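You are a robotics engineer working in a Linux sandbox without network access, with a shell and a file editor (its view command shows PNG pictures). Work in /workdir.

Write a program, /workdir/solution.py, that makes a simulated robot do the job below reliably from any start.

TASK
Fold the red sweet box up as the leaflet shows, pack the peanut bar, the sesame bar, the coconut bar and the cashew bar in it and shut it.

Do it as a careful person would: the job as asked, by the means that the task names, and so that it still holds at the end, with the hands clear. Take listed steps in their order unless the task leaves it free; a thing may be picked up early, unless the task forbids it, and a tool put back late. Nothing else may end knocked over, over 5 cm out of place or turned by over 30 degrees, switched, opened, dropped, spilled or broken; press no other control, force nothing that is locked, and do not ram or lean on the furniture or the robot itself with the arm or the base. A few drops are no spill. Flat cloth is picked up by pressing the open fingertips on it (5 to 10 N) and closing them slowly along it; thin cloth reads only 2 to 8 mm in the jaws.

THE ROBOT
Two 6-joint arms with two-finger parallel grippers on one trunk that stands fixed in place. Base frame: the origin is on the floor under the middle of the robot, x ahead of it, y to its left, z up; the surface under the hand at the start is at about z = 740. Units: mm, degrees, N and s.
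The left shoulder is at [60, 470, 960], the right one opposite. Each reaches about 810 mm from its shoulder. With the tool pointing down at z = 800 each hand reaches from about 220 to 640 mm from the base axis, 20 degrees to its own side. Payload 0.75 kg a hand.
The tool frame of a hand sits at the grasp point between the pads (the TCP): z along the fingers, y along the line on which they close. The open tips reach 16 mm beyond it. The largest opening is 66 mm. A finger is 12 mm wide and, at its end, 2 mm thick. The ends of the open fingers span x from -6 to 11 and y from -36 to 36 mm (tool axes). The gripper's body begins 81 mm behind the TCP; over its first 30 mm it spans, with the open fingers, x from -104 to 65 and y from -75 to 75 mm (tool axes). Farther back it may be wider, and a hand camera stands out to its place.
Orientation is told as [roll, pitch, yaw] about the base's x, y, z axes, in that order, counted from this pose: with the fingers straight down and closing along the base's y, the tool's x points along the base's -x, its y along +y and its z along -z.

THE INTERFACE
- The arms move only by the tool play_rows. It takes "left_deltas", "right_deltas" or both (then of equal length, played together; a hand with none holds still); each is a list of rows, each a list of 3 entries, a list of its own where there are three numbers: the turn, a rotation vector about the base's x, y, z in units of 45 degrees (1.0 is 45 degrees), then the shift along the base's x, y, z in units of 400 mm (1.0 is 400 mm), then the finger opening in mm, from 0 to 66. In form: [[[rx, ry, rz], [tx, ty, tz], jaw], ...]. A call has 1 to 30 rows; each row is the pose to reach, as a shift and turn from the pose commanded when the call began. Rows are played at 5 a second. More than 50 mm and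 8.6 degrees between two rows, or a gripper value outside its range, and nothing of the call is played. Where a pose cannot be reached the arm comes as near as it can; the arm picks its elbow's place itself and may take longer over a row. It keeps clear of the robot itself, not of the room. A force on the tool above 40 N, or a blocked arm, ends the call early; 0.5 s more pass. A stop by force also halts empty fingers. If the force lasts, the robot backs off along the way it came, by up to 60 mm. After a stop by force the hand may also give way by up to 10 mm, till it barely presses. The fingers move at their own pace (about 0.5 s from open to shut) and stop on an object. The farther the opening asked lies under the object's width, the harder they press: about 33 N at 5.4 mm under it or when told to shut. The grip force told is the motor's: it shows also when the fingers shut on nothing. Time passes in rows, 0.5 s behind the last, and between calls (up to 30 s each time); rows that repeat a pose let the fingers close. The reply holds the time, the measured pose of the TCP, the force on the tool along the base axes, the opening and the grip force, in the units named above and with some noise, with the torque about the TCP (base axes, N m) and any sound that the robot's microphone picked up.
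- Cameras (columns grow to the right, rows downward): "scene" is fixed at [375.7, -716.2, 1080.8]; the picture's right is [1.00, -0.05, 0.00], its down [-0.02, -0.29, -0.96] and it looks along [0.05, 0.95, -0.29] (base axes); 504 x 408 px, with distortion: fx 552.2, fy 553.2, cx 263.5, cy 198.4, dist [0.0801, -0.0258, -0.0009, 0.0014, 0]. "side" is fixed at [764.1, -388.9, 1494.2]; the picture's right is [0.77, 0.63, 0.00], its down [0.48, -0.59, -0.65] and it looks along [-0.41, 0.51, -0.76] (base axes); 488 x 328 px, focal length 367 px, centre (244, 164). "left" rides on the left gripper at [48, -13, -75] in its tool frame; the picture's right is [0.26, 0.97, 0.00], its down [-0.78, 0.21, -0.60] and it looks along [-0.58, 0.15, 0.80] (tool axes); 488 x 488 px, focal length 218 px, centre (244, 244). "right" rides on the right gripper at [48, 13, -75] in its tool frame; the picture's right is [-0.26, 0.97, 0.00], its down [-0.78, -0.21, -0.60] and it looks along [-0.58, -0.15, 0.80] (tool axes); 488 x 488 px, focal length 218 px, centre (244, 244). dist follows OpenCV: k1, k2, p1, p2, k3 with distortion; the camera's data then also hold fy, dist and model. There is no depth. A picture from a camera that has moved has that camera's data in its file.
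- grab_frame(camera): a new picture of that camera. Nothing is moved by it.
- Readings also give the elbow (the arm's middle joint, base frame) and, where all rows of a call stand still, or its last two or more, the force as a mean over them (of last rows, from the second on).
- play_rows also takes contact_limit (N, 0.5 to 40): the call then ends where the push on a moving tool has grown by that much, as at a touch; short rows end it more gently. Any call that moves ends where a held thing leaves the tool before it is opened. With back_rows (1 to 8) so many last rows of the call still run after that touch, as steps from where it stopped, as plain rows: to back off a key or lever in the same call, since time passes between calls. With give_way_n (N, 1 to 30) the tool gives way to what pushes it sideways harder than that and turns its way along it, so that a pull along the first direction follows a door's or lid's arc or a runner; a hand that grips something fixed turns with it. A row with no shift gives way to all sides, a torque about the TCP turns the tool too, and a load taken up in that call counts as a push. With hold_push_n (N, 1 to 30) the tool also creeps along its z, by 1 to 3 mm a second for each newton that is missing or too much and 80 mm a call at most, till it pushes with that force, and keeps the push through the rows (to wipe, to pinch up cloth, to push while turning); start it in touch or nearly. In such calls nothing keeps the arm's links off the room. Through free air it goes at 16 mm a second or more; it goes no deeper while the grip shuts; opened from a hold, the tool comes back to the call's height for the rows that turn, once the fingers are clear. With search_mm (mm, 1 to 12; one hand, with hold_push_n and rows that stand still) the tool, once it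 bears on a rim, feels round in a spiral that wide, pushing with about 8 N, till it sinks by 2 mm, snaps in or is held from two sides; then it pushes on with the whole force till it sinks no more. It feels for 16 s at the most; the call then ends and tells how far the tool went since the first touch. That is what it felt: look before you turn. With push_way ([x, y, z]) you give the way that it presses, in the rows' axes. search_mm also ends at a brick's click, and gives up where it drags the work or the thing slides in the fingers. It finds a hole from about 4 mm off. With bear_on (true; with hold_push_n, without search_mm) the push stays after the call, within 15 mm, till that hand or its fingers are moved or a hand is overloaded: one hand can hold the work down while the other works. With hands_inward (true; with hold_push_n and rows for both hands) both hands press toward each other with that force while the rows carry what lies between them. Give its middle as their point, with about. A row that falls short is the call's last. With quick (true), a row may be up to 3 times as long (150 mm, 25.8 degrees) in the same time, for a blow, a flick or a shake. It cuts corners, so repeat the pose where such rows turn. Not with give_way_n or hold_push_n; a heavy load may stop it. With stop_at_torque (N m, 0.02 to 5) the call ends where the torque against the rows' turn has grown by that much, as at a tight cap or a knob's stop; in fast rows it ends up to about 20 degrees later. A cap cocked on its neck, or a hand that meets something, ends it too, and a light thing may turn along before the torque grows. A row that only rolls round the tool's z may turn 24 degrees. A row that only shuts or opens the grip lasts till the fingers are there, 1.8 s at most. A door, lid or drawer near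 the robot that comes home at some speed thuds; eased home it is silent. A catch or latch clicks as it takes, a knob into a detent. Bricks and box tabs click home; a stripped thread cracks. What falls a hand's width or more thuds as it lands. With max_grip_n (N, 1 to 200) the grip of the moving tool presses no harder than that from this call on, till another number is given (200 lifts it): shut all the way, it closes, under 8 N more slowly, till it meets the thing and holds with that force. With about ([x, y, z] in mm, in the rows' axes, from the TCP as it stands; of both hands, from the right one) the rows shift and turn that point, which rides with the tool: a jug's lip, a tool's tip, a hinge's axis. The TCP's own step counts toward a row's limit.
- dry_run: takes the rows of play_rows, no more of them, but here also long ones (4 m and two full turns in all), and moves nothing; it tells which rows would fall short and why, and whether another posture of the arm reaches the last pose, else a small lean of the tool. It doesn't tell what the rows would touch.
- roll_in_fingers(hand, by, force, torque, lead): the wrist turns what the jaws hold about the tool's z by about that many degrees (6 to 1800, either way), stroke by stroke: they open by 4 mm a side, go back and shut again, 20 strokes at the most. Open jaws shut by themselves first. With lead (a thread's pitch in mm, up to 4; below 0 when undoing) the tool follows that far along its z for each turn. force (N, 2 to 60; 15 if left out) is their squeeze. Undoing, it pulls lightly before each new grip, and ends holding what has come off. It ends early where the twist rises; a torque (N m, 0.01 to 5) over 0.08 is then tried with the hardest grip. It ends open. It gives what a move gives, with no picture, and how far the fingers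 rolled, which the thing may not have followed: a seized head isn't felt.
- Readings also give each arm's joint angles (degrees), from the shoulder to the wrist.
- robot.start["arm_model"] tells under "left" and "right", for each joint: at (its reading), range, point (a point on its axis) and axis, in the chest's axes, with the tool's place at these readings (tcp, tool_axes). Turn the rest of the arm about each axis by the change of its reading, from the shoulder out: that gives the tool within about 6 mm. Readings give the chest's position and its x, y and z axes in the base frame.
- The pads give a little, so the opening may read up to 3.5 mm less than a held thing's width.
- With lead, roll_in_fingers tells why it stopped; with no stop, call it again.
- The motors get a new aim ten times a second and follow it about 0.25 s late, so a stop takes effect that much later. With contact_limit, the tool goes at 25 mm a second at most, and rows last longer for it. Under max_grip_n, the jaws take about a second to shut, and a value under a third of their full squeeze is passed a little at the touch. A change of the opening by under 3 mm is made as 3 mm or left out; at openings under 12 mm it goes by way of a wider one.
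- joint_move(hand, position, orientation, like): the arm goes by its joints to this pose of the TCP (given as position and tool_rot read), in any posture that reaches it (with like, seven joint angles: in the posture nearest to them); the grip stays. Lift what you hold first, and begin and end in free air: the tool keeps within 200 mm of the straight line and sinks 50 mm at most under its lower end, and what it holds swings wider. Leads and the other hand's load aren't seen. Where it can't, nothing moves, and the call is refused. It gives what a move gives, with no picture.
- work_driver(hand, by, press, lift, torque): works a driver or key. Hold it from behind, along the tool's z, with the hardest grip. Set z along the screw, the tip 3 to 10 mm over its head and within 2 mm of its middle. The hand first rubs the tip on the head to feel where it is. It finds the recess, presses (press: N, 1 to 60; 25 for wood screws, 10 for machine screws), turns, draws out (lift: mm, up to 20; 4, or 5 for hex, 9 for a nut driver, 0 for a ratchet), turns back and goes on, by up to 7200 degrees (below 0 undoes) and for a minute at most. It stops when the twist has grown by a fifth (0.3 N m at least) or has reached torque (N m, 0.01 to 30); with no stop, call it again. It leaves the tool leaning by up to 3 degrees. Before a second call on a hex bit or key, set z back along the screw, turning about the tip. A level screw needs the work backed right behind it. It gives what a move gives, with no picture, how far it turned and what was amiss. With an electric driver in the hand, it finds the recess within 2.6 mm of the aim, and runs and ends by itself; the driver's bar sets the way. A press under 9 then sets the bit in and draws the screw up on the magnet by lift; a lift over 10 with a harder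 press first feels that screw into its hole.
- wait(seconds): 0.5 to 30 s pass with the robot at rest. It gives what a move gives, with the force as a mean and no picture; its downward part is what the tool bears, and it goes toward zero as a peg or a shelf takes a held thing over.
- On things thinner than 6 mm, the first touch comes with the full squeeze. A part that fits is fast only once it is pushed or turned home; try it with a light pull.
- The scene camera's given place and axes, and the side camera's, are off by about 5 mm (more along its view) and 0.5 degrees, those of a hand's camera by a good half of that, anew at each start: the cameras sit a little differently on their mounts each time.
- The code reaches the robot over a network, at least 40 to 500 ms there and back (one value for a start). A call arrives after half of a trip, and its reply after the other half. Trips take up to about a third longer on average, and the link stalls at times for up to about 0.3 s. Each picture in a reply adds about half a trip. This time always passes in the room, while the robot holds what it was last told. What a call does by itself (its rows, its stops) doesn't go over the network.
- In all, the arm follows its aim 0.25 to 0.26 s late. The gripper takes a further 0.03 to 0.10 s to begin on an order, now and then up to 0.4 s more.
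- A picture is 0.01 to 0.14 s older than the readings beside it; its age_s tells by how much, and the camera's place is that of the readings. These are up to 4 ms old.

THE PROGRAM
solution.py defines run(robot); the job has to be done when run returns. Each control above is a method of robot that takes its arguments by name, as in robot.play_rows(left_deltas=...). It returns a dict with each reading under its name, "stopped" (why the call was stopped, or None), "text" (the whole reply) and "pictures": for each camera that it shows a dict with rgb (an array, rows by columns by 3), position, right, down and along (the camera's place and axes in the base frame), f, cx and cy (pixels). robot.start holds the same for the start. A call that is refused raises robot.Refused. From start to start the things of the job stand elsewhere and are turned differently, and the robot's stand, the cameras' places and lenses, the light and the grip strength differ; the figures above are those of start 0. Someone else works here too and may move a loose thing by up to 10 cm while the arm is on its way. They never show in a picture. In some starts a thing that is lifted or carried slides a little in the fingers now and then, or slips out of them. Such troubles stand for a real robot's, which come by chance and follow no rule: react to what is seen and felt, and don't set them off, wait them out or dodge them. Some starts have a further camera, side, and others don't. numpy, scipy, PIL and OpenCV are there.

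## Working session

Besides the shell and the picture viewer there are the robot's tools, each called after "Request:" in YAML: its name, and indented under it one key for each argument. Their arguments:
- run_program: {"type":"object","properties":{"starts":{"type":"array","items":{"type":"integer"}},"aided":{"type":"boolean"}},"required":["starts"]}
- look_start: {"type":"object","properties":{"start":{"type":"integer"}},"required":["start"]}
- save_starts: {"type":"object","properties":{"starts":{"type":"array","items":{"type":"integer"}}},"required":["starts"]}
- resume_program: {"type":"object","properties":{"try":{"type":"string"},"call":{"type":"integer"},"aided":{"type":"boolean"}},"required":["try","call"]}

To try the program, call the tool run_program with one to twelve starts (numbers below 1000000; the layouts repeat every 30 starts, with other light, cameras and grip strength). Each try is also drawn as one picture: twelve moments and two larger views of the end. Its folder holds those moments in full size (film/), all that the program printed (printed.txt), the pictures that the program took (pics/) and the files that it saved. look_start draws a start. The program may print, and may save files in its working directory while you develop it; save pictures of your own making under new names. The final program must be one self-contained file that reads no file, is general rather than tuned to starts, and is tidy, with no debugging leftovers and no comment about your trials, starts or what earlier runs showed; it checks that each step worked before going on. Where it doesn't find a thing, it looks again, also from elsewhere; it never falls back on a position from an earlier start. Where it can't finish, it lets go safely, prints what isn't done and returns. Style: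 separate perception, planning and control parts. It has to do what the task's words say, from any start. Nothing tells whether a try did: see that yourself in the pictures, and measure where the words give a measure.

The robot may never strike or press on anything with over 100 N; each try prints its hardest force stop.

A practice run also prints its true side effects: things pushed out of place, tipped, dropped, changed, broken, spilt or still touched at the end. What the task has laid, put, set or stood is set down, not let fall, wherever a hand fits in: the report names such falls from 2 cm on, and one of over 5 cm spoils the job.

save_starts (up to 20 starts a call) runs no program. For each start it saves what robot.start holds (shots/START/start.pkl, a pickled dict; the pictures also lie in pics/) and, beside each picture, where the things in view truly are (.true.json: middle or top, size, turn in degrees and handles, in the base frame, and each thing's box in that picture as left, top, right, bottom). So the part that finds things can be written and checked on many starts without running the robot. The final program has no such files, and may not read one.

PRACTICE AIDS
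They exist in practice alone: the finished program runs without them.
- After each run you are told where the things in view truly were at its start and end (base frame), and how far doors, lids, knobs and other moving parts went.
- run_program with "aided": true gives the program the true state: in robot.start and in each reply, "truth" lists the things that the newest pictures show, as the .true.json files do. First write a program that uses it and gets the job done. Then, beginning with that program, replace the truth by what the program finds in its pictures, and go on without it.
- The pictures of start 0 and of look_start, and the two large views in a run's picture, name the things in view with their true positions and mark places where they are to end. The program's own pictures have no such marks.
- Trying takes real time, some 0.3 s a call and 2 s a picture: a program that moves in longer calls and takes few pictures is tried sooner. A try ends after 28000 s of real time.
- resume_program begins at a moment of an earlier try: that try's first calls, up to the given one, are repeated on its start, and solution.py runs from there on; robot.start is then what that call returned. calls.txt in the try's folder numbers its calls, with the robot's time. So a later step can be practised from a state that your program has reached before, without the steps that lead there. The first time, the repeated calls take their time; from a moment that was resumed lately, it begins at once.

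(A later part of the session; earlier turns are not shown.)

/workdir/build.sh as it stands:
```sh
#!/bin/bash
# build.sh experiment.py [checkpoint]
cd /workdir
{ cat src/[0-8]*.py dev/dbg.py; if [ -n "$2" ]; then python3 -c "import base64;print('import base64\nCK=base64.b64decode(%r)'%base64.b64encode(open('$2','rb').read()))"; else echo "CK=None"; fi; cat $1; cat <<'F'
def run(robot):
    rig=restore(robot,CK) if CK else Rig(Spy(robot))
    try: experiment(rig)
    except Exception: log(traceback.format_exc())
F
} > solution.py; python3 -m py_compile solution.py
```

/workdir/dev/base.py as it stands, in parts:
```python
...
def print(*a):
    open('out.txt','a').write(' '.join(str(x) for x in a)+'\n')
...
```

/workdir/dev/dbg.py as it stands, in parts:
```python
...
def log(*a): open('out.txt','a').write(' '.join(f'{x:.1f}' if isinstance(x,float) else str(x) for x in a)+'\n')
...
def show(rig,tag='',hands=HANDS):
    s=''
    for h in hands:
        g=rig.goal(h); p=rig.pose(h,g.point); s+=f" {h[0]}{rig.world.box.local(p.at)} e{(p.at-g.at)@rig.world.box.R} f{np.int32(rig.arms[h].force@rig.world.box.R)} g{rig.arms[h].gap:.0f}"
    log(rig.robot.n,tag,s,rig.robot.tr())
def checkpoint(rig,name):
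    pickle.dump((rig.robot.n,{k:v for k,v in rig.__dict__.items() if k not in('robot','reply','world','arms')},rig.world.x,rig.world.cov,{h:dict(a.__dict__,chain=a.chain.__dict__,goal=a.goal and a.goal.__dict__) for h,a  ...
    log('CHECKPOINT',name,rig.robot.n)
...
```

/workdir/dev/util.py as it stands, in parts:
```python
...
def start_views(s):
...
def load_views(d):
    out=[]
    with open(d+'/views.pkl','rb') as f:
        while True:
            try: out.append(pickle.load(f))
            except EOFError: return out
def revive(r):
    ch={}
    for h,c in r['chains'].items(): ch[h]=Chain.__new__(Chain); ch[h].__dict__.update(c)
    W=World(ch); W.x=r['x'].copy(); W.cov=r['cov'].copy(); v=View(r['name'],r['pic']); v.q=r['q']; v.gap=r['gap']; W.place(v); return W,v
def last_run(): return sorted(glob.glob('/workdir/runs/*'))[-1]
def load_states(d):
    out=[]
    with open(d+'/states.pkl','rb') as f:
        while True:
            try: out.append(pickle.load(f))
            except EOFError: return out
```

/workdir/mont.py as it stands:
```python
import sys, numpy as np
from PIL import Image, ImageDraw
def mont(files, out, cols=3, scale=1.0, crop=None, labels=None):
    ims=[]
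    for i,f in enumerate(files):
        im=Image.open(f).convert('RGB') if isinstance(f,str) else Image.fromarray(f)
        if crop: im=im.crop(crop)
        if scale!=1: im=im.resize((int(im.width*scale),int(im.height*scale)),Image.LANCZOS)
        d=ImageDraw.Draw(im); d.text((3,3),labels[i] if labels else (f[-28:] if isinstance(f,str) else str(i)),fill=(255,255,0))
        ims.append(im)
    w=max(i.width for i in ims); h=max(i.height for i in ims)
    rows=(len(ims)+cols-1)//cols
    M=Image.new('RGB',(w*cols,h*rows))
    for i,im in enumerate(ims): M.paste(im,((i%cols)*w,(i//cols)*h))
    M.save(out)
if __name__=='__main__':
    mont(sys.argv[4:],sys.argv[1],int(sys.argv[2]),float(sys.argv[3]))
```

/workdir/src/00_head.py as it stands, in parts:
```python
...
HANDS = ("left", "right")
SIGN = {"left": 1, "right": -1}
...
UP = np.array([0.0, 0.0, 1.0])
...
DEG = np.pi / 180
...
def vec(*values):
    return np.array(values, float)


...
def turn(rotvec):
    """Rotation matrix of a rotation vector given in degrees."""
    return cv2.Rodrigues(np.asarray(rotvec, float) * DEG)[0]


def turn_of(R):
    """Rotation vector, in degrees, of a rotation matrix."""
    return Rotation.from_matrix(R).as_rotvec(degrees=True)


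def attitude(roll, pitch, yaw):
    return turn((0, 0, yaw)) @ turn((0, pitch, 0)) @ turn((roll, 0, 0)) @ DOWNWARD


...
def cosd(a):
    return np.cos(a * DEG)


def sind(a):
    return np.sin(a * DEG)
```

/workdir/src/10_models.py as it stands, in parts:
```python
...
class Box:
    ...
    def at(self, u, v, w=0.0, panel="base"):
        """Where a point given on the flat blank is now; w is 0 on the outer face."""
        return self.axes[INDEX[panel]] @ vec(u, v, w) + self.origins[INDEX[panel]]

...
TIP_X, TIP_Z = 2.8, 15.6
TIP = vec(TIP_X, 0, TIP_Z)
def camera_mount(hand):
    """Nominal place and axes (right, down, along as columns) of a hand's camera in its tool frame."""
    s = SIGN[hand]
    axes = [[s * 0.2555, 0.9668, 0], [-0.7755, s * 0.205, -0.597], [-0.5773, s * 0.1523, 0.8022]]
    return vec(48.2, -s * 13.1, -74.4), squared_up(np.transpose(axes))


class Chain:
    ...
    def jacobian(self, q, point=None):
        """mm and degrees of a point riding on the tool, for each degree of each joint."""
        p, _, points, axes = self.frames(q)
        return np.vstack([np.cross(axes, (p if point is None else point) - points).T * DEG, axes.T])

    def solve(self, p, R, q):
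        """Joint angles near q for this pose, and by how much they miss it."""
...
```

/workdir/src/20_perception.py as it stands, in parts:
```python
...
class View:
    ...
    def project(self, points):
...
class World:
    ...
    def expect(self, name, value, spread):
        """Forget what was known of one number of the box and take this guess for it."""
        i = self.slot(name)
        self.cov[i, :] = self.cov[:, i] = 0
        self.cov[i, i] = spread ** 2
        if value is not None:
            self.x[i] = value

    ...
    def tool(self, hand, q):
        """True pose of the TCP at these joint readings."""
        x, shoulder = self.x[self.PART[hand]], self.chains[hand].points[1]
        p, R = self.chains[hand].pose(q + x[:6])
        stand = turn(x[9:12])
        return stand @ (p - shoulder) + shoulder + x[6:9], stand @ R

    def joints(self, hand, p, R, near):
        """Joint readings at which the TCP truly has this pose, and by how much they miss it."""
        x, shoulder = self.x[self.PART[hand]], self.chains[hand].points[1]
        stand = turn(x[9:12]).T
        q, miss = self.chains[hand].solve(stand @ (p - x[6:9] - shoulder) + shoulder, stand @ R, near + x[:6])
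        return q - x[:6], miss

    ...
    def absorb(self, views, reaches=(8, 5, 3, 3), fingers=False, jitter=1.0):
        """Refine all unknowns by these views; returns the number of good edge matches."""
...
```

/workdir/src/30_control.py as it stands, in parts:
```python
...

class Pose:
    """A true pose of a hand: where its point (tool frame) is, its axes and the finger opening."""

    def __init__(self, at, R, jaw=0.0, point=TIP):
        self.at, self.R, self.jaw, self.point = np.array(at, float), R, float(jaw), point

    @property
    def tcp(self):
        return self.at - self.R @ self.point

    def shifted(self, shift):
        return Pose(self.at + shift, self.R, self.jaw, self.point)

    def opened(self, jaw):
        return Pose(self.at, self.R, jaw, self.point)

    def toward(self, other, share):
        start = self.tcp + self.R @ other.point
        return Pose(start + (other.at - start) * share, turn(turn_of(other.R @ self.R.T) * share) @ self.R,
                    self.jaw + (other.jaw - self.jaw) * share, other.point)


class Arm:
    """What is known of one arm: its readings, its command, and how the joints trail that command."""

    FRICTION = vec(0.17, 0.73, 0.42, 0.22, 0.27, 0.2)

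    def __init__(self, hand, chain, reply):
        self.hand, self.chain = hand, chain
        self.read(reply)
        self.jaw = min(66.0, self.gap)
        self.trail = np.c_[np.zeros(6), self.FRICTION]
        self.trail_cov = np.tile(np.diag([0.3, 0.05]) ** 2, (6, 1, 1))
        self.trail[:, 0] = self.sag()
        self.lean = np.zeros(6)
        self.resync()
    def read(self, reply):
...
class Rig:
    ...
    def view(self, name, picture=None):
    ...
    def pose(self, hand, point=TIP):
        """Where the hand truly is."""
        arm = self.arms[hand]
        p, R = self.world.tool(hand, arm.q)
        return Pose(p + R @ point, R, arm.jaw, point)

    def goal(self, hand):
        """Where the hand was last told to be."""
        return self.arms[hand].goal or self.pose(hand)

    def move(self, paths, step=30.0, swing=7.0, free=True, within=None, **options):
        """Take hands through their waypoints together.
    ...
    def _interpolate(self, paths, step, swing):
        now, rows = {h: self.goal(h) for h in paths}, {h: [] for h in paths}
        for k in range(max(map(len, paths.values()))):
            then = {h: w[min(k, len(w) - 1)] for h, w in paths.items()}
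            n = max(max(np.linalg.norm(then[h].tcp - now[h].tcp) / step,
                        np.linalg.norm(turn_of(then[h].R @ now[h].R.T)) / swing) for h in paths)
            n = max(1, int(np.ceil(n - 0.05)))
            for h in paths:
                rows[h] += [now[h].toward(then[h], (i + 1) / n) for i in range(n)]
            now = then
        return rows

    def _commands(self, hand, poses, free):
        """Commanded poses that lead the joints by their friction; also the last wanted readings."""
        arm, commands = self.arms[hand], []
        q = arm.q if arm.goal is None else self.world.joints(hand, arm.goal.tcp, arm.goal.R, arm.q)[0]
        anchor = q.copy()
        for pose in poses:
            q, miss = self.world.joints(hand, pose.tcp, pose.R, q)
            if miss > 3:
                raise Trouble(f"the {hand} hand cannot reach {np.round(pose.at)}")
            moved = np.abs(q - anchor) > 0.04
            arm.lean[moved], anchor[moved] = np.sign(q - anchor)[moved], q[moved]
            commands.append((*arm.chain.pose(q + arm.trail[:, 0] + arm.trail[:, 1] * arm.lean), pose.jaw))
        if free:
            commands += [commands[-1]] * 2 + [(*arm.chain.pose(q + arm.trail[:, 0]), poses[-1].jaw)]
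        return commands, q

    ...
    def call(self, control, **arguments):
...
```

```bash
cd /workdir && python3 - <<'E'
import re
s=open('src/30_control.py').read()
old=s[s.index('class Pose:'):s.index('class Arm:')]
new='''class Pose:
    """A true pose of a hand: where its point (tool frame) is, its axes, its opening and its push."""

    def __init__(self, at, R, jaw=0.0, point=TIP, push=(0, 0, 0)):
        self.at, self.R, self.jaw, self.point, self.push = vec(*at), R, float(jaw), point, vec(*push)

    @property
    def tcp(self):
        return self.at - self.R @ self.point

    def but(self, **changes):
        return Pose(**{**vars(self), **changes})

    def shifted(self, shift):
        return self.but(at=self.at + shift)

    def toward(self, other, share):
        start = self.tcp + self.R @ other.point
        return Pose(start + (other.at - start) * share, turn(turn_of(other.R @ self.R.T) * share) @ self.R,
                    self.jaw + (other.jaw - self.jaw) * share, other.point,
                    self.push + (other.push - self.push) * share)


'''
s=s.replace(old,new)
s=s.replace('''    FRICTION = vec(0.17, 0.73, 0.42, 0.22, 0.27, 0.2)
''','''    FRICTION = vec(0.17, 0.73, 0.42, 0.22, 0.27, 0.2)
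    STIFFNESS = vec(70, 230, 220, 13, 40, 10) * 1000 * DEG ** 2
''')
s=s.replace('''np.linalg.norm(turn_of(then[h].R @ now[h].R.T)) / swing) for h in paths)''','''np.linalg.norm(turn_of(then[h].R @ now[h].R.T)) / swing,
                        np.linalg.norm(then[h].push - now[h].push) / 3) for h in paths)''')
s=s.replace('''            commands.append((*arm.chain.pose(q + arm.trail[:, 0] + arm.trail[:, 1] * arm.lean), pose.jaw))''','''            load = pose.push @ arm.chain.jacobian(q, pose.at)[:3] / arm.STIFFNESS
            commands.append((*arm.chain.pose(q + load + arm.trail[:, 0] + arm.trail[:, 1] * arm.lean), pose.jaw))''')
open('src/30_control.py','w').write(s)
E
cat > dev/x8.py <<'E'
def experiment(rig):
    W=rig.world; B=W.box
    def P(h,r,a,tilt,w=0,j=66,F=0,T=0):
        s=SIGN[h]; low=0.6+2.4*sind(min(tilt,10))
        return Pose(B.at(0,s*(101.5+r*cosd(a)),low+r*sind(a)+w),B.R@attitude(-s*tilt,0,0),j,vec(TIP_X,s*j/2,TIP_Z),B.R@vec(0,-s*F,T))
    h='right'
    hold=rig.pose('left'); hold=hold.but(at=hold.at-UP,push=-12*UP)
    rig.move({'left':hold},free=False); show(rig,'hold')
    for tilt,F in ((8,10),(8,15)):
        rig.move({h:[P(h,55,0,tilt,40),P(h,52,0,tilt,8)]})
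        W.expect('x',None,5);W.expect('y',None,5);W.expect('yaw',None,1); W.absorb([rig.view(h)]); B=W.box
        rig.move({h:P(h,44,0,tilt)},step=3,within=0.6); show(rig,f'--- tilt {tilt} push {F}',[h])
        rig.move({h:[P(h,40,0,tilt),P(h,40,0,tilt,F=F)],'left':[hold,hold.but(push=B.R@vec(0,-0.6*F,-14))]},step=4,free=False); show(rig,'push')
        for a in (4,8,12,16,20,25,30,35,40):
            rig.move({h:P(h,40,a,tilt,F=F,T=2)},step=2,free=False); show(rig,f'lift {a}',[h])
            if a>6 and rig.robot.T['right side']['now']<1.5: break
        else: break
        rig.move({'left':hold},free=False)
    else: return
    checkpoint(rig,'up')
    rig.move({h:P(h,40,40,tilt)},free=False); show(rig,'relaxed')
    rig.move({h:P(h,70,20,25)},step=5); show(rig,'released')
    rig.call(rig.robot.wait,seconds=10); show(rig,'later')
E
./build.sh dev/x8.py runs/007_start2/held.ck
```

```text
(no output)
```

Request:
resume_program:
  try: "runs/007_start2"
  call: 14
  aided: true

```text
start 2: the program ran to its end; ended at 60 s after 20 calls; force stops 0; side effects: sweet box is still touched; picture: runs/014_start2/film.png
truly, at the start (base frame, mm): red sweet box middle [380.0, -21.0, 741.0], turned -91.0 degrees; peanut bar middle [338.0, 253.0, 748.0], turned -105.0 degrees; red sweet box inside top [381.0, -21.0, 743.0], turned -91.0 degrees; sesame bar middle [489.0, 209.0, 748.0], turned 85.0 degrees; coconut bar middle [281.0, -263.0, 748.0], turned 62.0 degrees; cashew bar middle [376.0, -287.0, 748.0], turned 52.0 degrees; red sweet box right side middle [377.0, -144.0, 741.0], turned to 0.0 degrees (shut 90.0, open 0.0); red sweet box right back ear middle [459.0, -145.0, 741.0], turned to 0.0 degrees (shut 90.0, open 0.0); red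 sweet box right front ear middle [292.0, -141.0, 741.0], turned to -0.0 degrees (shut 90.0, open 0.0); red sweet box back wall middle [463.0, -24.0, 741.0], turned to -0.0 degrees (shut 90.0, open 0.0); red sweet box right lid wing middle [541.0, -138.0, 741.0], turned to 0.0 degrees (shut 90.0, open 0.0); red sweet box front wall middle [296.0, -19.0, 741.0], turned to -0.0 degrees (shut 90.0, open 0.0); red sweet box wall top middle [273.0, -19.0, 741.0], turned to -0.0 degrees (shut 90.0, open 0.0); red sweet box inner wall middle [249.0, -18.0, 741.0], turned to 0.0 degrees (shut 90.0, open 0.0); red sweet box lid middle [541.0, -26.0, 741.0], turned to -0.0 degrees (shut 90.0, open 0.0); red sweet box left front ear middle [298.0, 103.0, 741.0], turned to -0.0 degrees (shut 90.0, open 0.0)
truly, at the end (base frame, mm): red sweet box middle [380.0, -9.0, 741.0], turned -92.0 degrees; peanut bar middle [338.0, 253.0, 748.0], turned -105.0 degrees; red sweet box inside top [382.0, -9.0, 743.0], turned -92.0 degrees; sesame bar middle [489.0, 209.0, 748.0], turned 85.0 degrees; coconut bar middle [281.0, -263.0, 748.0], turned 62.0 degrees; cashew bar middle [376.0, -287.0, 748.0], turned 52.0 degrees; red sweet box right side middle [376.0, -131.0, 742.0], turned to 1.7 degrees (shut 90.0, open 0.0); red sweet box back wall middle [464.0, -12.0, 741.0], turned to 0.0 degrees (shut 90.0, open 0.0); red sweet box front wall middle [297.0, -6.0, 742.0], turned to 0.0 degrees (shut 90.0, open 0.0); red sweet box right back ear middle [458.0, -134.0, 742.0], turned to 0.0 degrees (shut 90.0, open 0.0); red sweet box left side middle [385.0, 113.0, 742.0], turned to 0.0 degrees (shut 90.0, open 0.0); red sweet box right front ear middle [291.0, -127.0, 742.0], turned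 to 0.0 degrees (shut 90.0, open 0.0); red sweet box wall top middle [273.0, -5.0, 742.0], turned to -0.0 degrees (shut 90.0, open 0.0); red sweet box left back ear middle [468.0, 110.0, 742.0], turned to 0.0 degrees (shut 90.0, open 0.0); red sweet box left front ear middle [300.0, 116.0, 742.0], turned to 0.0 degrees (shut 90.0, open 0.0); red sweet box inner wall middle [250.0, -4.0, 742.0], turned to -0.0 degrees (shut 90.0, open 0.0)
truly, parts that move: red sweet box right side turns from 90 (shut) to 0 (open) degrees: 0 at the start, 0 to 17.1 on the way, 1.7 at the end; red sweet box right back ear turns from 90 (shut) to 0 (open) degrees: 0 at the start, 0 to 0 on the way, 0 at the end; red sweet box right front ear turns from 90 (shut) to 0 (open) degrees: -0 at the start, -0 to -0 on the way, 0 at the end; red sweet box back wall turns from 90 (shut) to 0 (open) degrees: -0 at the start, -0 to -0 on the way, 0 at the end; red sweet box right lid wing turns from 90 (shut) to 0 (open) degrees: 0 at the start, 0 to 0 on the way, 0 at the end; red sweet box front wall turns from 90 (shut) to 0 (open) degrees: -0 at the start, -0 to -0 on the way, 0 at the end; red sweet box wall top turns from 90 (shut) to 0 (open) degrees: -0 at the start, -0 to -0 on the way, -0 at the end; red sweet box inner wall turns from 90 (shut) to 0 (open) degrees: 0 at the start, 0 to 0 on the way, -0 at the end
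```

```bash
cd /workdir && d=$(ls -d runs/*|tail -1); cat $d/out.txt | cut -c1-220
```

```text
15 hold  l[ 2.3 27.3  4.1] e[-0.1 -0.2  0.9] f[0 0 7] g0 r[ -14.9 -147.2   62.5] e[-0.8  3.5  2.5] f[ 0  0 -2] g66  box[381 -24 741] y-1
21 --- tilt 8 push 10  r[   0.5 -146.1    1. ] e[ 0.5 -0.6  0.1] f[-3 -2  3] g66  box[381 -24 741] y-1
22 push  l[-0.9 29.1  4.4] e[-0.7 -0.7  1.1] f[-1  6 10] g0 r[   0.6 -136.     1. ] e[0.6 5.5 0.1] f[ -5 -19  12] g66  box[381 -18 741] y-1
23 lift 4  r[  -1.9 -127.1    3.2] e[-1.9 14.3 -0.6] f[ 4 -6 -7] g66 rs:2.9 box[381  -9 741] y-2
24 lift 8  r[  -2.6 -125.9    5.6] e[-2.6 15.2 -0.9] f[  4  -7 -10] g66 rs:6.4 box[381  -8 741] y-2
25 lift 12  r[  -2.8 -125.6    6.9] e[-2.8 15.  -2.4] f[  2  -7 -11] g66 rs:8.1 box[381  -8 741] y-2
26 lift 16  r[  -2.9 -125.5    9.1] e[-2.9 14.4 -2.9] f[  2  -8 -10] g66 rs:11.0 box[381  -8 741] y-2
27 lift 20  r[  -3.  -124.6   13.1] e[-3.  14.5 -1.5] f[  4  -5 -10] g66 rs:17.1 box[381  -8 741] y-2
28 lift 25  r[ -18.7 -101.3   23.3] e[-18.7  36.5   5.5] f[ 0  0 -6] g66 rs:1.7 box[381  -8 741] y-2
29 lift 30  r[ -17.9 -100.6   26.4] e[-17.9  35.5   5.5] f[ 0  0 -7] g66 rs:1.7 box[381  -8 741] y-2
30 lift 35  r[-18.  -99.4  28.7] e[-18.   34.8   4.8] f[ 0  0 -8] g66 rs:1.7 box[381  -8 741] y-2
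31 lift 40  r[-17.1 -96.   32.3] e[-17.1  36.2   5.7] f[ 0  0 -7] g66 rs:1.7 box[381  -8 741] y-2
CHECKPOINT up 31
32 relaxed  l[-2.4 28.1  4.3] e[-2.3 -1.8  1. ] f[ 0  6 10] g0 r[   3.1 -124.1   31.6] e[3.1 8.1 5. ] f[ 4  6 -2] g66 rs:1.7 box[381  -8 741] y-2
33 released  l[-2.4 27.9  4.2] e[-2.2 -1.9  1. ] f[-1  5  9] g0 r[  -0.3 -163.8   22.9] e[-0.3  3.5 -2. ] f[ 1  0 -3] g66 rs:1.7 box[380  -8 741] y-2
34 later  l[-2.6 27.5  4.1] e[-2.4 -2.4  0.8] f[0 4 9] g0 r[  -0.3 -163.7   23.5] e[-0.3  3.6 -1.5] f[ 0  1 -3] g66 rs:1.7 box[380  -9 741] y-2
```

```bash
cd /workdir && cat > dev/x9.py <<'E'
def experiment(rig):
    W=rig.world; B=W.box
    rig.move({'left':rig.goal('left').shifted(30*UP)})
    def P(h,r,a,tilt,w=0,j=66,F=0,T=0):
        s=SIGN[h]; low=0.8
        return Pose(B.at(0,s*(101.5+r*cosd(a)),low+r*sind(a)+w),B.R@attitude(-s*tilt,0,0),j,vec(TIP_X,s*j/2,TIP_Z),B.R@vec(0,-s*F,T))
    def both(*a,**k): return {h:P(h,*a,**k) for h in HANDS}
    rig.move(both(55,0,5,40)); rig.move(both(52,0,5,8),within=1)
    W.expect('x',None,5);W.expect('y',None,5);W.expect('yaw',None,1); W.absorb([rig.view(h) for h in HANDS]); B=W.box
    rig.move(both(44,0,5),step=3,within=0.6); show(rig,'near')
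    checkpoint(rig,'near')
    F=13
    rig.move({h:[P(h,41,0,5),P(h,41,0,5,F=F)] for h in HANDS},step=4,free=False); show(rig,'push')
    for a in (4,8,12,16,20,25,30,35):
        tilt=np.degrees(np.arcsin((1.0-41*sind(a))/66))
        rig.move(both(41,a,tilt,F=F),step=2,free=False); show(rig,f'lift {a} tilt {tilt:.0f}')
        if a>10 and min(rig.robot.T[h+' side']['now'] for h in HANDS)<2: return
        if min(rig.robot.T[h+' side']['now'] for h in HANDS)>30: break
    rig.view('side')
    for a,t,f in ((40,0,11),(50,10,8),(60,20,5)):
        rig.move(both(41,a,t,F=f),step=3,free=False); show(rig,f'arc {a}')
    rig.view('right'); rig.view('side')
    checkpoint(rig,'up')
    rig.move(both(70,25,25),step=5); show(rig,'released')
    rig.call(rig.robot.wait,seconds=10); show(rig,'later')
E
./build.sh dev/x9.py runs/007_start2/held.ck
```

```text
(no output)
```

Request:
resume_program:
  try: "runs/007_start2"
  call: 14
  aided: true

```text
start 2: the program ran to its end; ended at 69 s after 29 calls; force stops 0; side effects: none; picture: runs/015_start2/film.png
truly, at the start (base frame, mm): red sweet box middle [380.0, -21.0, 741.0], turned -91.0 degrees; peanut bar middle [338.0, 253.0, 748.0], turned -105.0 degrees; red sweet box inside top [381.0, -21.0, 743.0], turned -91.0 degrees; sesame bar middle [489.0, 209.0, 748.0], turned 85.0 degrees; coconut bar middle [281.0, -263.0, 748.0], turned 62.0 degrees; cashew bar middle [376.0, -287.0, 748.0], turned 52.0 degrees; red sweet box right side middle [377.0, -144.0, 741.0], turned to 0.0 degrees (shut 90.0, open 0.0); red sweet box right back ear middle [459.0, -145.0, 741.0], turned to 0.0 degrees (shut 90.0, open 0.0); red sweet box right front ear middle [292.0, -141.0, 741.0], turned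 to -0.0 degrees (shut 90.0, open 0.0); red sweet box back wall middle [463.0, -24.0, 741.0], turned to -0.0 degrees (shut 90.0, open 0.0); red sweet box right lid wing middle [541.0, -138.0, 741.0], turned to 0.0 degrees (shut 90.0, open 0.0); red sweet box front wall middle [296.0, -19.0, 741.0], turned to -0.0 degrees (shut 90.0, open 0.0); red sweet box wall top middle [273.0, -19.0, 741.0], turned to -0.0 degrees (shut 90.0, open 0.0); red sweet box inner wall middle [249.0, -18.0, 741.0], turned to 0.0 degrees (shut 90.0, open 0.0); red sweet box lid middle [541.0, -26.0, 741.0], turned to -0.0 degrees (shut 90.0, open 0.0); red sweet box left front ear middle [298.0, 103.0, 741.0], turned to -0.0 degrees (shut 90.0, open 0.0)
truly, at the end (base frame, mm): red sweet box middle [385.0, -24.0, 742.0], turned -92.0 degrees; peanut bar middle [338.0, 253.0, 748.0], turned -105.0 degrees; red sweet box inside top [387.0, -24.0, 743.0], turned -92.0 degrees; sesame bar middle [489.0, 209.0, 748.0], turned 85.0 degrees; coconut bar middle [281.0, -263.0, 748.0], turned 62.0 degrees; cashew bar middle [376.0, -287.0, 748.0], turned 52.0 degrees; red sweet box left side middle [389.0, 98.0, 743.0], turned to 5.5 degrees (shut 90.0, open 0.0); red sweet box right side middle [382.0, -146.0, 743.0], turned to 5.1 degrees (shut 90.0, open 0.0); red sweet box right front ear middle [297.0, -143.0, 743.0], turned to 0.0 degrees (shut 90.0, open 0.0); red sweet box left front ear middle [304.0, 100.0, 743.0], turned to 0.0 degrees (shut 90.0, open 0.0); red sweet box left back ear middle [471.0, 96.0, 743.0], turned to 0.0 degrees (shut 90.0, open 0.0); red sweet box right back ear middle [465.0, -148.0, 743.0], turned to 0.1 degrees (shut 90.0, open 0.0); red sweet box front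 wall middle [302.0, -22.0, 742.0], turned to 0.0 degrees (shut 90.0, open 0.0); red sweet box wall top middle [278.0, -21.0, 742.0], turned to -0.0 degrees (shut 90.0, open 0.0); red sweet box back wall middle [469.0, -26.0, 742.0], turned to -0.0 degrees (shut 90.0, open 0.0); red sweet box inner wall middle [255.0, -20.0, 742.0], turned to -0.0 degrees (shut 90.0, open 0.0)
truly, parts that move: red sweet box right side turns from 90 (shut) to 0 (open) degrees: 0 at the start, -7.9 to 21.8 on the way, 5.1 at the end; red sweet box right back ear turns from 90 (shut) to 0 (open) degrees: 0 at the start, 0 to 0.1 on the way, 0.1 at the end; red sweet box right front ear turns from 90 (shut) to 0 (open) degrees: -0 at the start, -0 to -0 on the way, 0 at the end; red sweet box back wall turns from 90 (shut) to 0 (open) degrees: -0 at the start, -0.1 to -0 on the way, -0 at the end; red sweet box right lid wing turns from 90 (shut) to 0 (open) degrees: 0 at the start, 0 to 0 on the way, 0 at the end; red sweet box front wall turns from 90 (shut) to 0 (open) degrees: -0 at the start, -0 to -0 on the way, 0 at the end; red sweet box wall top turns from 90 (shut) to 0 (open) degrees: -0 at the start, -0 to -0 on the way, -0 at the end; red sweet box inner wall turns from 90 (shut) to 0 (open) degrees: 0 at the start, 0 to 0 on the way, -0 at the end
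```

```bash
cd /workdir && d=$(ls -d runs/*|tail -1); cat $d/out.txt | cut -c1-220
```

```text
26 near  l[  0.6 145.1   1.5] e[ 0.6 -0.4  0.7] f[ 5 -4  1] g66 r[  -0.2 -145.5    1.2] e[-0.2  0.   0.4] f[-2 -4  0] g66  box[381 -24 742] y-1
CHECKPOINT near 26
27 push  l[  1.2 143.    1.6] e[1.2 0.5 0.8] f[-4 25 13] g66 r[  -2.  -139.8    0.9] e[-2.   2.7  0.1] f[ -9 -30  13] g66 ls:-7.0 rs:-7.9 box[382 -22 747] y-2
28 lift 4 tilt -2  l[  5.7 143.6   1.7] e[ 5.7  1.2 -2. ] f[-10  33   4] g66 r[   3.  -140.2    1.5] e[ 3.   2.2 -2.2] f[-10 -32   6] g66 ls:0.8 rs:0.9 box[387 -22 741] y-2
29 lift 8 tilt -4  l[  5.7 143.7   5. ] e[ 5.7  1.6 -1.5] f[-10  32   6] g66 r[   3.5 -140.2    4.1] e[ 3.5  1.9 -2.4] f[ -9 -32   7] g66 ls:5.0 rs:4.6 box[387 -22 741] y-2
30 lift 12 tilt -7  l[  6.  143.3   7.9] e[ 6.   1.7 -1.4] f[-9 33  5] g66 r[   3.4 -139.7    7.3] e[ 3.4  1.9 -2.1] f[-10 -32   5] g66 ls:8.9 rs:8.7 box[387 -22 741] y-2
31 lift 16 tilt -9  l[  5.9 142.7  10.7] e[ 5.9  1.8 -1.4] f[-9 32  7] g66 r[   3.5 -139.1    9.9] e[ 3.5  1.8 -2.2] f[ -9 -32   6] g66 ls:13.4 rs:12.7 box[387 -22 741] y-2
32 lift 20 tilt -11  l[  6.2 142.1  13.5] e[ 6.2  2.1 -1.3] f[-9 34  7] g66 r[   3.4 -138.6   12.5] e[ 3.4  1.5 -2.3] f[-10 -31   8] g66 ls:17.2 rs:16.7 box[387 -22 741] y-2
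33 lift 25 tilt -14  l[  6.4 141.   16.9] e[ 6.4  2.3 -1.3] f[-4 28  8] g66 r[   3.6 -137.5   15.9] e[ 3.6  1.1 -2.2] f[ -8 -31   8] g66 ls:22.2 rs:21.8 box[387 -22 741] y-2
  !call 34 stopped stopped in row 1 (left hand): the arm was blocked (hand on something outside); the commanded pose is now the measured one ['stopped in row 1 (left hand): the arm was blocked (hand on something outside)
34 lift 30 tilt -17  l[  7.9 109.8  11.4] e[0. 0. 0.] f[-5  7  0] g66 r[   6.3 -105.4   10.5] e[0. 0. 0.] f[0 0 1] g66 ls:5.5 rs:5.1 box[387 -22 741] y-2
  !call 35 stopped None ['left hand out of reach, approached as far as the arm can: row 4 (row 4: the arm would meet the other arm; short by 8.0 mm and 1.0 degrees)']
35 lift 35 tilt -20  l[ 2.9 99.6 12.5] e[0. 0. 0.] f[-11  25   6] g66 r[  2.4 -97.8  12.8] e[0. 0. 0.] f[-10 -27   8] g66 ls:5.5 rs:5.1 box[386 -21 741] y-2
37 arc 40  l[-15.1 100.2  18.1] e[-15.1 -32.7  -9. ] f[11  0 -6] g66 r[ -19.1 -101.1   17.9] e[-19.1  31.8  -9.2] f[10 -2 -7] g66 ls:5.5 rs:5.1 box[385 -24 742] y-2
38 arc 50  l[-29.3  81.8  29.7] e[-29.3 -46.1  -2.5] f[  9 -10  -4] g66 r[-30.4 -82.7  29.8] e[-30.4  45.1  -2.5] f[ 9  8 -5] g66 ls:5.5 rs:5.1 box[385 -24 742] y-2
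39 arc 60  l[-25.6  84.3  32.5] e[-25.6 -37.7  -3.8] f[  9 -10  -5] g66 r[-28.  -82.3  33.9] e[-28.   39.7  -2.4] f[ 8  9 -5] g66 ls:5.5 rs:5.1 box[385 -24 742] y-2
CHECKPOINT up 41
42 released  l[-17.5 141.1  23.1] e[-17.5 -23.9  -7.3] f[ 0 -1 -2] g66 r[ -20.4 -139.2   26.8] e[-20.4  25.8  -3.6] f[-1 -1  0] g66 ls:5.5 rs:5.1 box[385 -24 742] y-2
43 later  l[-16.9 140.4  24.5] e[-16.9 -24.6  -5.9] f[ 1 -2 -1] g66 r[ -20.6 -138.2   27.1] e[-20.6  26.8  -3.3] f[0 0 0] g66 ls:5.5 rs:5.1 box[385 -24 742] y-2
```

```bash
cd /workdir && cat > dev/an10.py <<'E'
exec(open('/workdir/dev/util.py').read())
from scipy.optimize import least_squares
D=[]
for d in sorted(glob.glob('runs/01[345]_*')):
    S=load_states(d)
    for h in HANDS:
        for a,b in zip(S,S[1:]):
            if not a['ok'] or not b['ok']: continue
            a,b=a[h],b[h]
            if np.abs(a['q']-b['q']).max()<6 and b['moved']: D.append((b['J'],(b['cmd']-b['q'])-(a['cmd']-a['q']),b['w']-a['w']))
print(len(D))
def pred(x,J,e):
    A=np.c_[J[:3].T/DEG/1000,J[3:].T]; tau=x[:6]*e*DEG
    wt=np.r_[1,1,1,x[6],x[6],x[6]]
    return -np.linalg.solve((A.T*wt**2)@A+np.diag([0,0,0,1,1,1])*x[7]**2,(A.T*wt**2)@tau)
f=lambda x: np.concatenate([(pred(x,J,e)-w)*[1,1,1,10,10,10] for J,e,w in D])
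for x0 in ([70,230,220,13,40,10,1,1],[150,300,300,30,80,10,1,.1]):
    r=least_squares(f,x0,loss='soft_l1'); print(r.x,np.std(r.fun.reshape(-1,6),0),np.median(np.abs(r.fun.reshape(-1,6)),0))
S=load_states(glob.glob('runs/015_*')[0])
for s in S:
    if s['n'] in (25,26,27,28,29,33):
        for h in HANDS:
            r=s[h]; print(s['n'],h,r['cmd']-r['q']-r['trail'][:,0],r['w'],-(r['J'][:3].T@r['w'][:3]/DEG/1000+r['J'][3:].T@r['w'][3:]))
E
python3 dev/an10.py
```

```text
59
[ 64.65 204.69 127.2  183.17 620.96  86.76  -0.49   1.92] [3.33 3.17 2.11 2.42 2.25 1.13] [1.53 1.72 1.34 1.05 1.35 0.54]
[ 64.65 204.69 127.2  183.15 620.9   86.75   0.49   1.92] [3.33 3.17 2.11 2.42 2.25 1.13] [1.53 1.72 1.34 1.05 1.35 0.54]
25 left [-0.02  0.05  0.09  0.11  0.03 -0.07] [ 2.6  -1.9   1.6   0.47  0.15 -0.05] [0.33 0.99 1.15 0.27 0.21 0.05]
25 right [-0.03  0.03  0.03  0.13 -0.14 -0.15] [ 1.6   0.5  -1.4  -0.08  0.17 -0.05] [ 0.41 -0.52  0.1   0.02  0.12 -0.07]
26 left [ 0.05  0.07  0.04 -0.08  0.06  0.02] [ 5.2  -5.    1.4   0.21  0.16  0.02] [ 0.39  1.89  2.83  0.05  1.2  -0.03]
26 right [-0.04  0.03  0.03  0.08 -0.12 -0.08] [-2.7  -4.3  -0.8   0.22 -0.19 -0.01] [ 0.51 -1.06 -1.88  0.22 -0.67  0.01]
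27 left [ 5.18  0.45 -1.47  2.92 -2.5   0.43] [-3.5  26.   13.2   1.37  0.01 -0.39] [ 6.86  1.37 -5.75  3.19 -4.78  0.4 ]
27 right [ 4.55  0.34 -1.52  2.74 -2.03  0.77] [-10.6  -30.5   13.3   -1.1    0.32   0.34] [ 6.04 -0.42 -9.24  2.96 -5.87  0.25]
28 left [ 6.17  0.62 -2.05  1.61 -0.91  1.34] [-9.6  33.6   4.7  -0.1  -0.16 -0.08] [  7.47  -3.82 -10.24   2.58  -6.02   0.09]
28 right [ 5.61  0.24 -1.51  1.58 -1.15  1.53] [-11.3  -32.3    6.4    0.09  -0.01   0.05] [  6.81  -3.04 -10.42   2.56  -5.75   0.05]
29 left [ 6.12  0.81 -2.19  1.96 -0.84  0.9 ] [-9.6  32.5   6.3  -0.08 -0.18 -0.13] [ 7.04 -2.82 -9.43  2.45 -5.99  0.13]
29 right [ 5.63  0.42 -1.74  1.88 -0.78  1.11] [ -9.9  -31.9    7.8    0.09   0.02   0.  ] [ 7.18 -2.15 -9.59  2.56 -5.68  0.  ]
33 left [ 6.2   1.19 -2.26  2.   -0.7   0.5 ] [-4.2  29.    8.1   0.02  0.04 -0.1 ] [ 7.98 -0.85 -6.48  2.67 -5.38  0.11]
33 right [ 5.84  0.71 -1.63  1.79 -0.9   0.52] [ -8.8  -31.1    8.5    0.13   0.    -0.06] [ 7.26 -1.51 -8.54  2.49 -5.89 -0.05]
```

```bash
cd /workdir && sed -i 's/vec(70, 230, 220, 13, 40, 10)/vec(70, 240, 250, 85, 250, 20)/' src/30_control.py && rm -f tmp/*.png && ls runs/015_start2/film runs/015_start2/pics && python3 -c "
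from PIL import Image
im=Image.open('runs/015_start2/film.png'); print(im.size)"
```

```text
runs/015_start2/film:
00_19s.png
01_25s.png
02_25s.png
03_31s.png
04_37s.png
05_43s.png
06_43s.png
07_49s.png
08_55s.png
09_69s.png
10_69s.png
11_69s.png

runs/015_start2/pics:
027_left.json
027_left.png
028_right.json
028_right.png
045_side.json
045_side.png
050_right.json
050_right.png
051_side.json
051_side.png
(1280, 1000)
```

View /workdir/runs/015_start2/film.png

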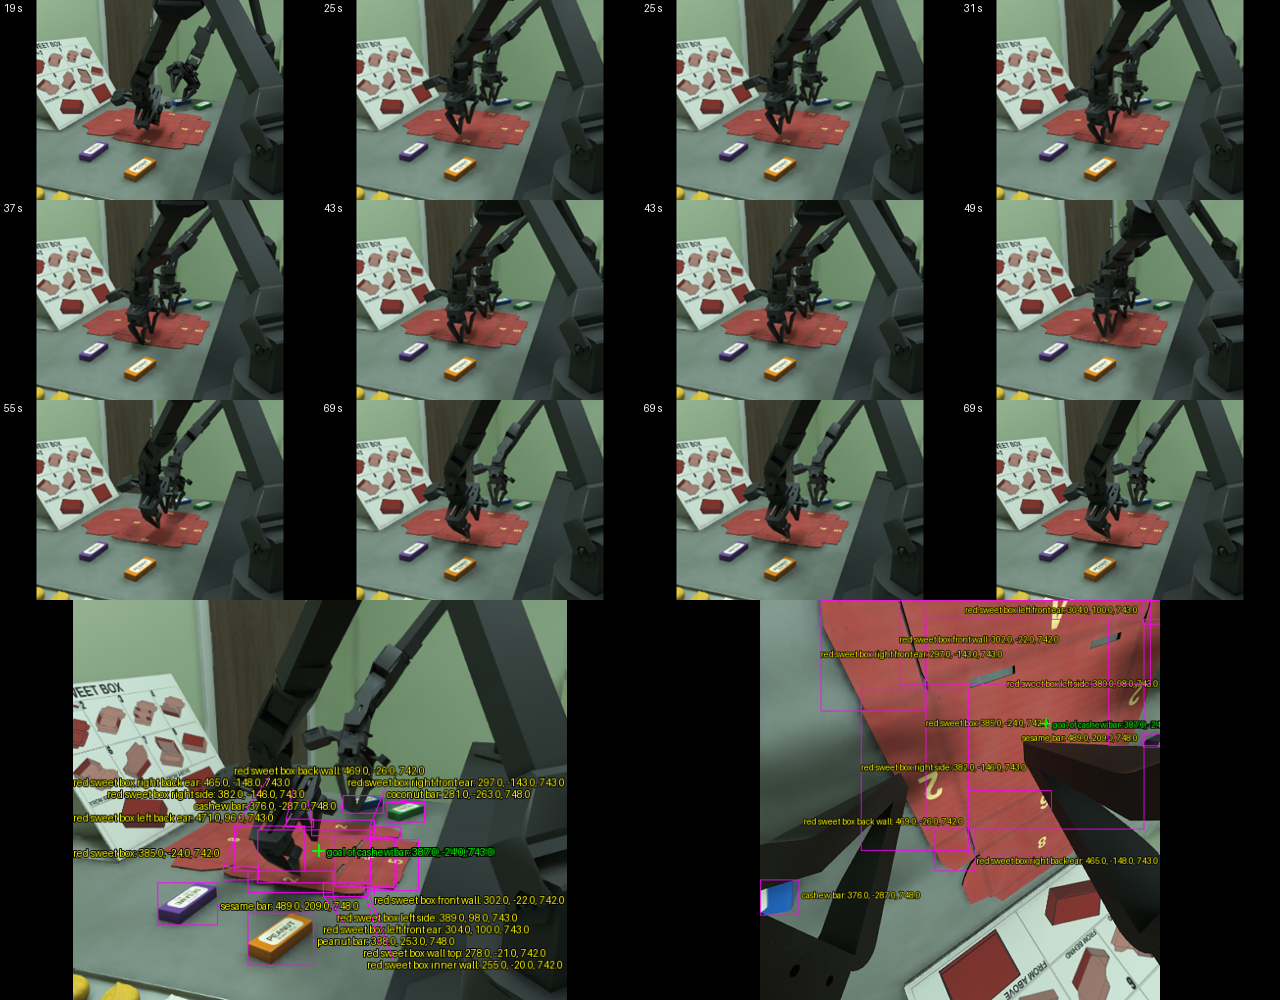

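```bash
cd /workdir && cat > dev/x10.py <<'E'
def experiment(rig):
    W=rig.world; B=W.box
    rig.move({'left':rig.goal('left').shifted(100*UP),'right':rig.goal('right').shifted(60*UP)})
    off,ax=camera_mount('left')
    cam=np.transpose([[-1,0,0],[0,0,-1],[0,-1,0]]).astype(float)
    best=None
    for roll in range(0,360,15):
        Rc=cam@turn((0,0,roll)); R=Rc@ax.T; p=vec(380,120,900)-R@off
        q,miss=W.joints('left',p,R,rig.arms['left'].q); d=np.abs(q-rig.arms['left'].q).max()
        if miss<1 and R[2,2]<0 and (best is None or d<best[0]): best=(d,p,R,roll)
    log(best)
    rig.move({'left':Pose(best[1],best[2],66,vec(0,0,0))})
    for yaw,j in ((0,66),(0,0),(90,0),(90,66),(180,66)):
        try:
            rig.move({'right':[Pose((380,-100,830),attitude(0,0,yaw-1),j)]},swing=8); rig.view('left'); show(rig,yaw)
        except Trouble as e: log(e)
E
./build.sh dev/x10.py runs/007_start2/held.ck
```

```text
(no output)
```

Request:
resume_program:
  try: "runs/007_start2"
  call: 14
  aided: true

```text
start 2: the program ran to its end; ended at 23 s after 1 calls; force stops 0; side effects: none; picture: runs/016_start2/film.png
truly, at the start (base frame, mm): red sweet box middle [380.0, -21.0, 741.0], turned -91.0 degrees; peanut bar middle [338.0, 253.0, 748.0], turned -105.0 degrees; red sweet box inside top [381.0, -21.0, 743.0], turned -91.0 degrees; sesame bar middle [489.0, 209.0, 748.0], turned 85.0 degrees; coconut bar middle [281.0, -263.0, 748.0], turned 62.0 degrees; cashew bar middle [376.0, -287.0, 748.0], turned 52.0 degrees; red sweet box right side middle [377.0, -144.0, 741.0], turned to 0.0 degrees (shut 90.0, open 0.0); red sweet box right back ear middle [459.0, -145.0, 741.0], turned to 0.0 degrees (shut 90.0, open 0.0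); red sweet box right front ear middle [292.0, -141.0, 741.0], turned to -0.0 degrees (shut 90.0, open 0.0); red sweet box back wall middle [463.0, -24.0, 741.0], turned to -0.0 degrees (shut 90.0, open 0.0); red sweet box right lid wing middle [541.0, -138.0, 741.0], turned to 0.0 degrees (shut 90.0, open 0.0); red sweet box front wall middle [296.0, -19.0, 741.0], turned to -0.0 degrees (shut 90.0, open 0.0); red sweet box wall top middle [273.0, -19.0, 741.0], turned to -0.0 degrees (shut 90.0, open 0.0); red sweet box inner wall middle [249.0, -18.0, 741.0], turned to 0.0 degrees (shut 90.0, open 0.0); red sweet box lid middle [541.0, -26.0, 741.0], turned to -0.0 degrees (shut 90.0, open 0.0); red sweet box left front ear middle [298.0, 103.0, 741.0], turned to -0.0 degrees (shut 90.0, open 0.0)
truly, at the end (base frame, mm): red sweet box middle [381.0, -24.0, 742.0], turned -91.0 degrees; peanut bar middle [338.0, 253.0, 748.0], turned -105.0 degrees; red sweet box inside top [383.0, -24.0, 743.0], turned -91.0 degrees; sesame bar middle [489.0, 209.0, 748.0], turned 85.0 degrees; coconut bar middle [281.0, -263.0, 748.0], turned 62.0 degrees; cashew bar middle [376.0, -287.0, 748.0], turned 52.0 degrees; red sweet box right side middle [378.0, -146.0, 742.0], turned to 0.0 degrees (shut 90.0, open 0.0); red sweet box left side middle [384.0, 98.0, 742.0], turned to 0.0 degrees (shut 90.0, open 0.0); red sweet box back wall middle [464.0, -26.0, 742.0], turned to 0.0 degrees (shut 90.0, open 0.0); red sweet box front wall middle [298.0, -22.0, 742.0], turned to 0.0 degrees (shut 90.0, open 0.0); red sweet box right front ear middle [293.0, -143.0, 742.0], turned to 0.0 degrees (shut 90.0, open 0.0); red sweet box left back ear middle [467.0, 96.0, 742.0], turned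 to 0.0 degrees (shut 90.0, open 0.0); red sweet box wall top middle [274.0, -21.0, 742.0], turned to -0.0 degrees (shut 90.0, open 0.0); red sweet box left front ear middle [299.0, 100.0, 742.0], turned to 0.0 degrees (shut 90.0, open 0.0); red sweet box right back ear middle [461.0, -148.0, 742.0], turned to 0.0 degrees (shut 90.0, open 0.0); red sweet box inner wall middle [251.0, -20.0, 742.0], turned to -0.0 degrees (shut 90.0, open 0.0)
truly, parts that move: red sweet box right side turns from 90 (shut) to 0 (open) degrees: 0 at the start, 0 to 0 on the way, 0 at the end; red sweet box right back ear turns from 90 (shut) to 0 (open) degrees: 0 at the start, 0 to 0 on the way, 0 at the end; red sweet box right front ear turns from 90 (shut) to 0 (open) degrees: -0 at the start, -0 to -0 on the way, 0 at the end; red sweet box back wall turns from 90 (shut) to 0 (open) degrees: -0 at the start, -0 to -0 on the way, 0 at the end; red sweet box right lid wing turns from 90 (shut) to 0 (open) degrees: 0 at the start, 0 to 0 on the way, 0 at the end; red sweet box front wall turns from 90 (shut) to 0 (open) degrees: -0 at the start, -0 to -0 on the way, 0 at the end; red sweet box wall top turns from 90 (shut) to 0 (open) degrees: -0 at the start, -0 to -0 on the way, -0 at the end; red sweet box inner wall turns from 90 (shut) to 0 (open) degrees: 0 at the start, 0 to 0 on the way, -0 at the end
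```

```bash
cd /workdir && d=$(ls -d runs/*|tail -1); cat $d/out.txt | cut -c1-220; cat > dev/an11.py <<'E'
exec(open('/workdir/dev/util.py').read())
ims=[]
for k,r in enumerate(load_views(last_run())[:4]):
    W,v=revive(r); p,R=W.tool('right',r['qs']['right'][0]); a=0 if k<2 else 1
    s,z=np.meshgrid(np.arange(-120,120,.4),np.arange(-200,24,.4)); P=p+s[...,None]*R[:,a]+z[...,None]*R[:,2]
    px=v.project(P).astype(np.float32); im=cv2.remap((255*(v.rgb/255.)**.5).astype(np.uint8),px[...,0],px[...,1],cv2.INTER_CUBIC)
    for t in range(-200,121,20):
        cv2.line(im,(int((t+120)/.4),0),(int((t+120)/.4),559),(255,255,0) if t==0 else (0,160,255),1); cv2.line(im,(0,int((t+200)/.4)),(599,int((t+200)/.4)),(255,255,0) if t==0 else (0,160,255),1)
    ims.append(im); print((v.eye-p)@R)
cv2.imwrite('tmp/g.png',np.vstack([np.hstack(ims[:2]),np.hstack(ims[2:])])[...,::-1])
E
python3 dev/an11.py
```

```text
(np.float64(66.24566266119847), array([383.3,  30.5, 897.2]), array([[ 0.7,  0.5,  0.4],
       [ 0.6, -0.2, -0.8],
       [-0.4,  0.8, -0.4]]), 225)
Traceback (most recent call last):
  File "solution.py", line 783, in run
    try: experiment(rig)
         ~~~~~~~~~~^^^^^
  File "solution.py", line 776, in experiment
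    rig.move({'left':Pose(best[1],best[2],66,vec(0,0,0))})
    ~~~~~~~~^^^^^^^^^^^^^^^^^^^^^^^^^^^^^^^^^^^^^^^^^^^^^^
  File "solution.py", line 628, in move
    done = self._play(self._interpolate(paths, step, swing), free, options)
  File "solution.py", line 674, in _play
    commands[hand], wanted[hand] = self._commands(hand, poses, free)
                                   ~~~~~~~~~~~~~~^^^^^^^^^^^^^^^^^^^
  File "solution.py", line 660, in _commands
    raise Trouble(f"the {hand} hand cannot reach {np.round(pose.at)}")
<run_path>.Trouble: the left hand cannot reach [382.  26. 884.]
Traceback (most recent call last):
  File "/workdir/dev/an11.py", line 3, in <module>
    for k,r in enumerate(load_views(last_run())[:4]):
                         ~~~~~~~~~~^^^^^^^^^^^^
  File "<string>", line 26, in load_views
FileNotFoundError: [Errno 2] No such file or directory: '/workdir/runs/016_start2/views.pkl'
```

View /workdir/tmp/g.png

```text
The path /workdir/tmp/g.png does not exist. Please provide a valid path.
```

```bash
cd /workdir && python3 - <<'E'
exec(open('/workdir/dev/util.py').read())
d,ch,vs,T=start_views(2)
for h in HANDS: c=ch[h]; print(h,c.limits,c.at,c.points,c.axes,c.tcp,sep='\n')
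print({k:v for k,v in d.items() if k not in('pictures','arm_model','text')}.keys())
print(d['text'][-900:])
E
```

```text
left
[[-175. -104.    2. -175. -105. -175.]
 [ 175.   70.  178.  175.  126.  175.]]
[61.09 20.38 60.91  0.04 99.65 60.84]
[[  59.9  469.9  911.9]
 [  59.9  469.9  959.9]
 [ 137.4  329.6 1220.4]
 [ 233.   156.5 1250.7]
 [ 280.8   70.  1265.8]
 [ 279.9   71.5 1161.1]]
[[ 0.    0.   -1.  ]
 [ 0.88  0.48  0.  ]
 [ 0.88  0.48  0.  ]
 [-0.48  0.87 -0.15]
 [ 0.88  0.48 -0.  ]
 [ 0.01 -0.01  1.  ]]
[ 279.1   72.8 1066.1]
right
[[-175. -104.    2. -175. -105. -175.]
 [ 175.   70.  178.  175.  126.  175.]]
[44.39 21.82 76.19  0.04 82.92 44.06]
[[  59.9 -470.1  911.9]
 [  59.9 -470.1  959.9]
 [ 179.1 -353.4 1216.3]
 [ 320.6 -214.9 1188.4]
 [ 391.4 -145.6 1174.5]
 [ 390.1 -146.8 1069.8]]
[[ 0.    0.    1.  ]
 [-0.7   0.71  0.  ]
 [-0.7   0.71  0.  ]
 [ 0.71  0.69 -0.14]
 [-0.7   0.71  0.  ]
 [-0.01 -0.01 -1.  ]]
[ 389.  -147.8  974.8]
dict_keys(['stopped', 'time_s', 'left_position', 'left_tool_rot', 'left_force', 'left_torque', 'left_finger_gap', 'left_gripper_force', 'left_joint angles', 'left_elbow', 'right_position', 'right_tool_rot', 'right_force', 'right_torque', 'right_finger_gap', 'right_gripper_force', 'right_joint angles', 'right_elbow', 'chest position', 'chest axes'])
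time_s: 0.0
left_position: [279.1, 72.8, 1066.1]
left_tool_rot: [0.8, 0.5, -0.2]
left_force: [-0.1, 0.7, 0.8]
left_torque: [0.02, -0.04, 0.01]
left_finger_gap: 65.9
left_gripper_force: 0.1
left_joint angles: [61.1, 20.4, 0.0, 60.9, 0.0, 99.7, 60.8]
left_elbow: [138.1, 330.0, 1220.1]
right_position: [389.0, -147.8, 975.0]
right_tool_rot: [-0.6, 0.7, 0.3]
right_force: [1.6, 0.1, 0.6]
right_torque: [-0.01, 0.04, -0.01]
right_finger_gap: 65.9
right_gripper_force: 0.0
right_joint angles: [44.4, 21.8, 0.0, 76.2, 0.0, 82.9, 44.1]
right_elbow: [178.9, -352.8, 1216.0]
chest position: [-0.1, -0.1, 959.9]
chest axes: [[1.0, 0.0, 0.0], [0.0, 1.0, 0.0], [0.0, 0.0, 1.0]]
```

```bash
cd /workdir && cat > dev/x10.py <<'E'
def experiment(rig):
    W=rig.world; B=W.box
    rig.move({'left':rig.goal('left').shifted(100*UP),'right':rig.goal('right').shifted(60*UP)})
    rig.move({'left':[Pose((380,100,880),attitude(0,0,-90),66),Pose((380,50,880),attitude(0,-40,-90),66)]})
    for yaw,j in ((0,66),(0,0),(90,0),(90,66)):
        try:
            rig.move({'right':[Pose((380,-100,830),attitude(0,0,yaw),j)]},swing=8); rig.view('left'); show(rig,yaw)
        except Trouble as e: log(e)
E
./build.sh dev/x10.py runs/007_start2/held.ck
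```

```text
(no output)
```

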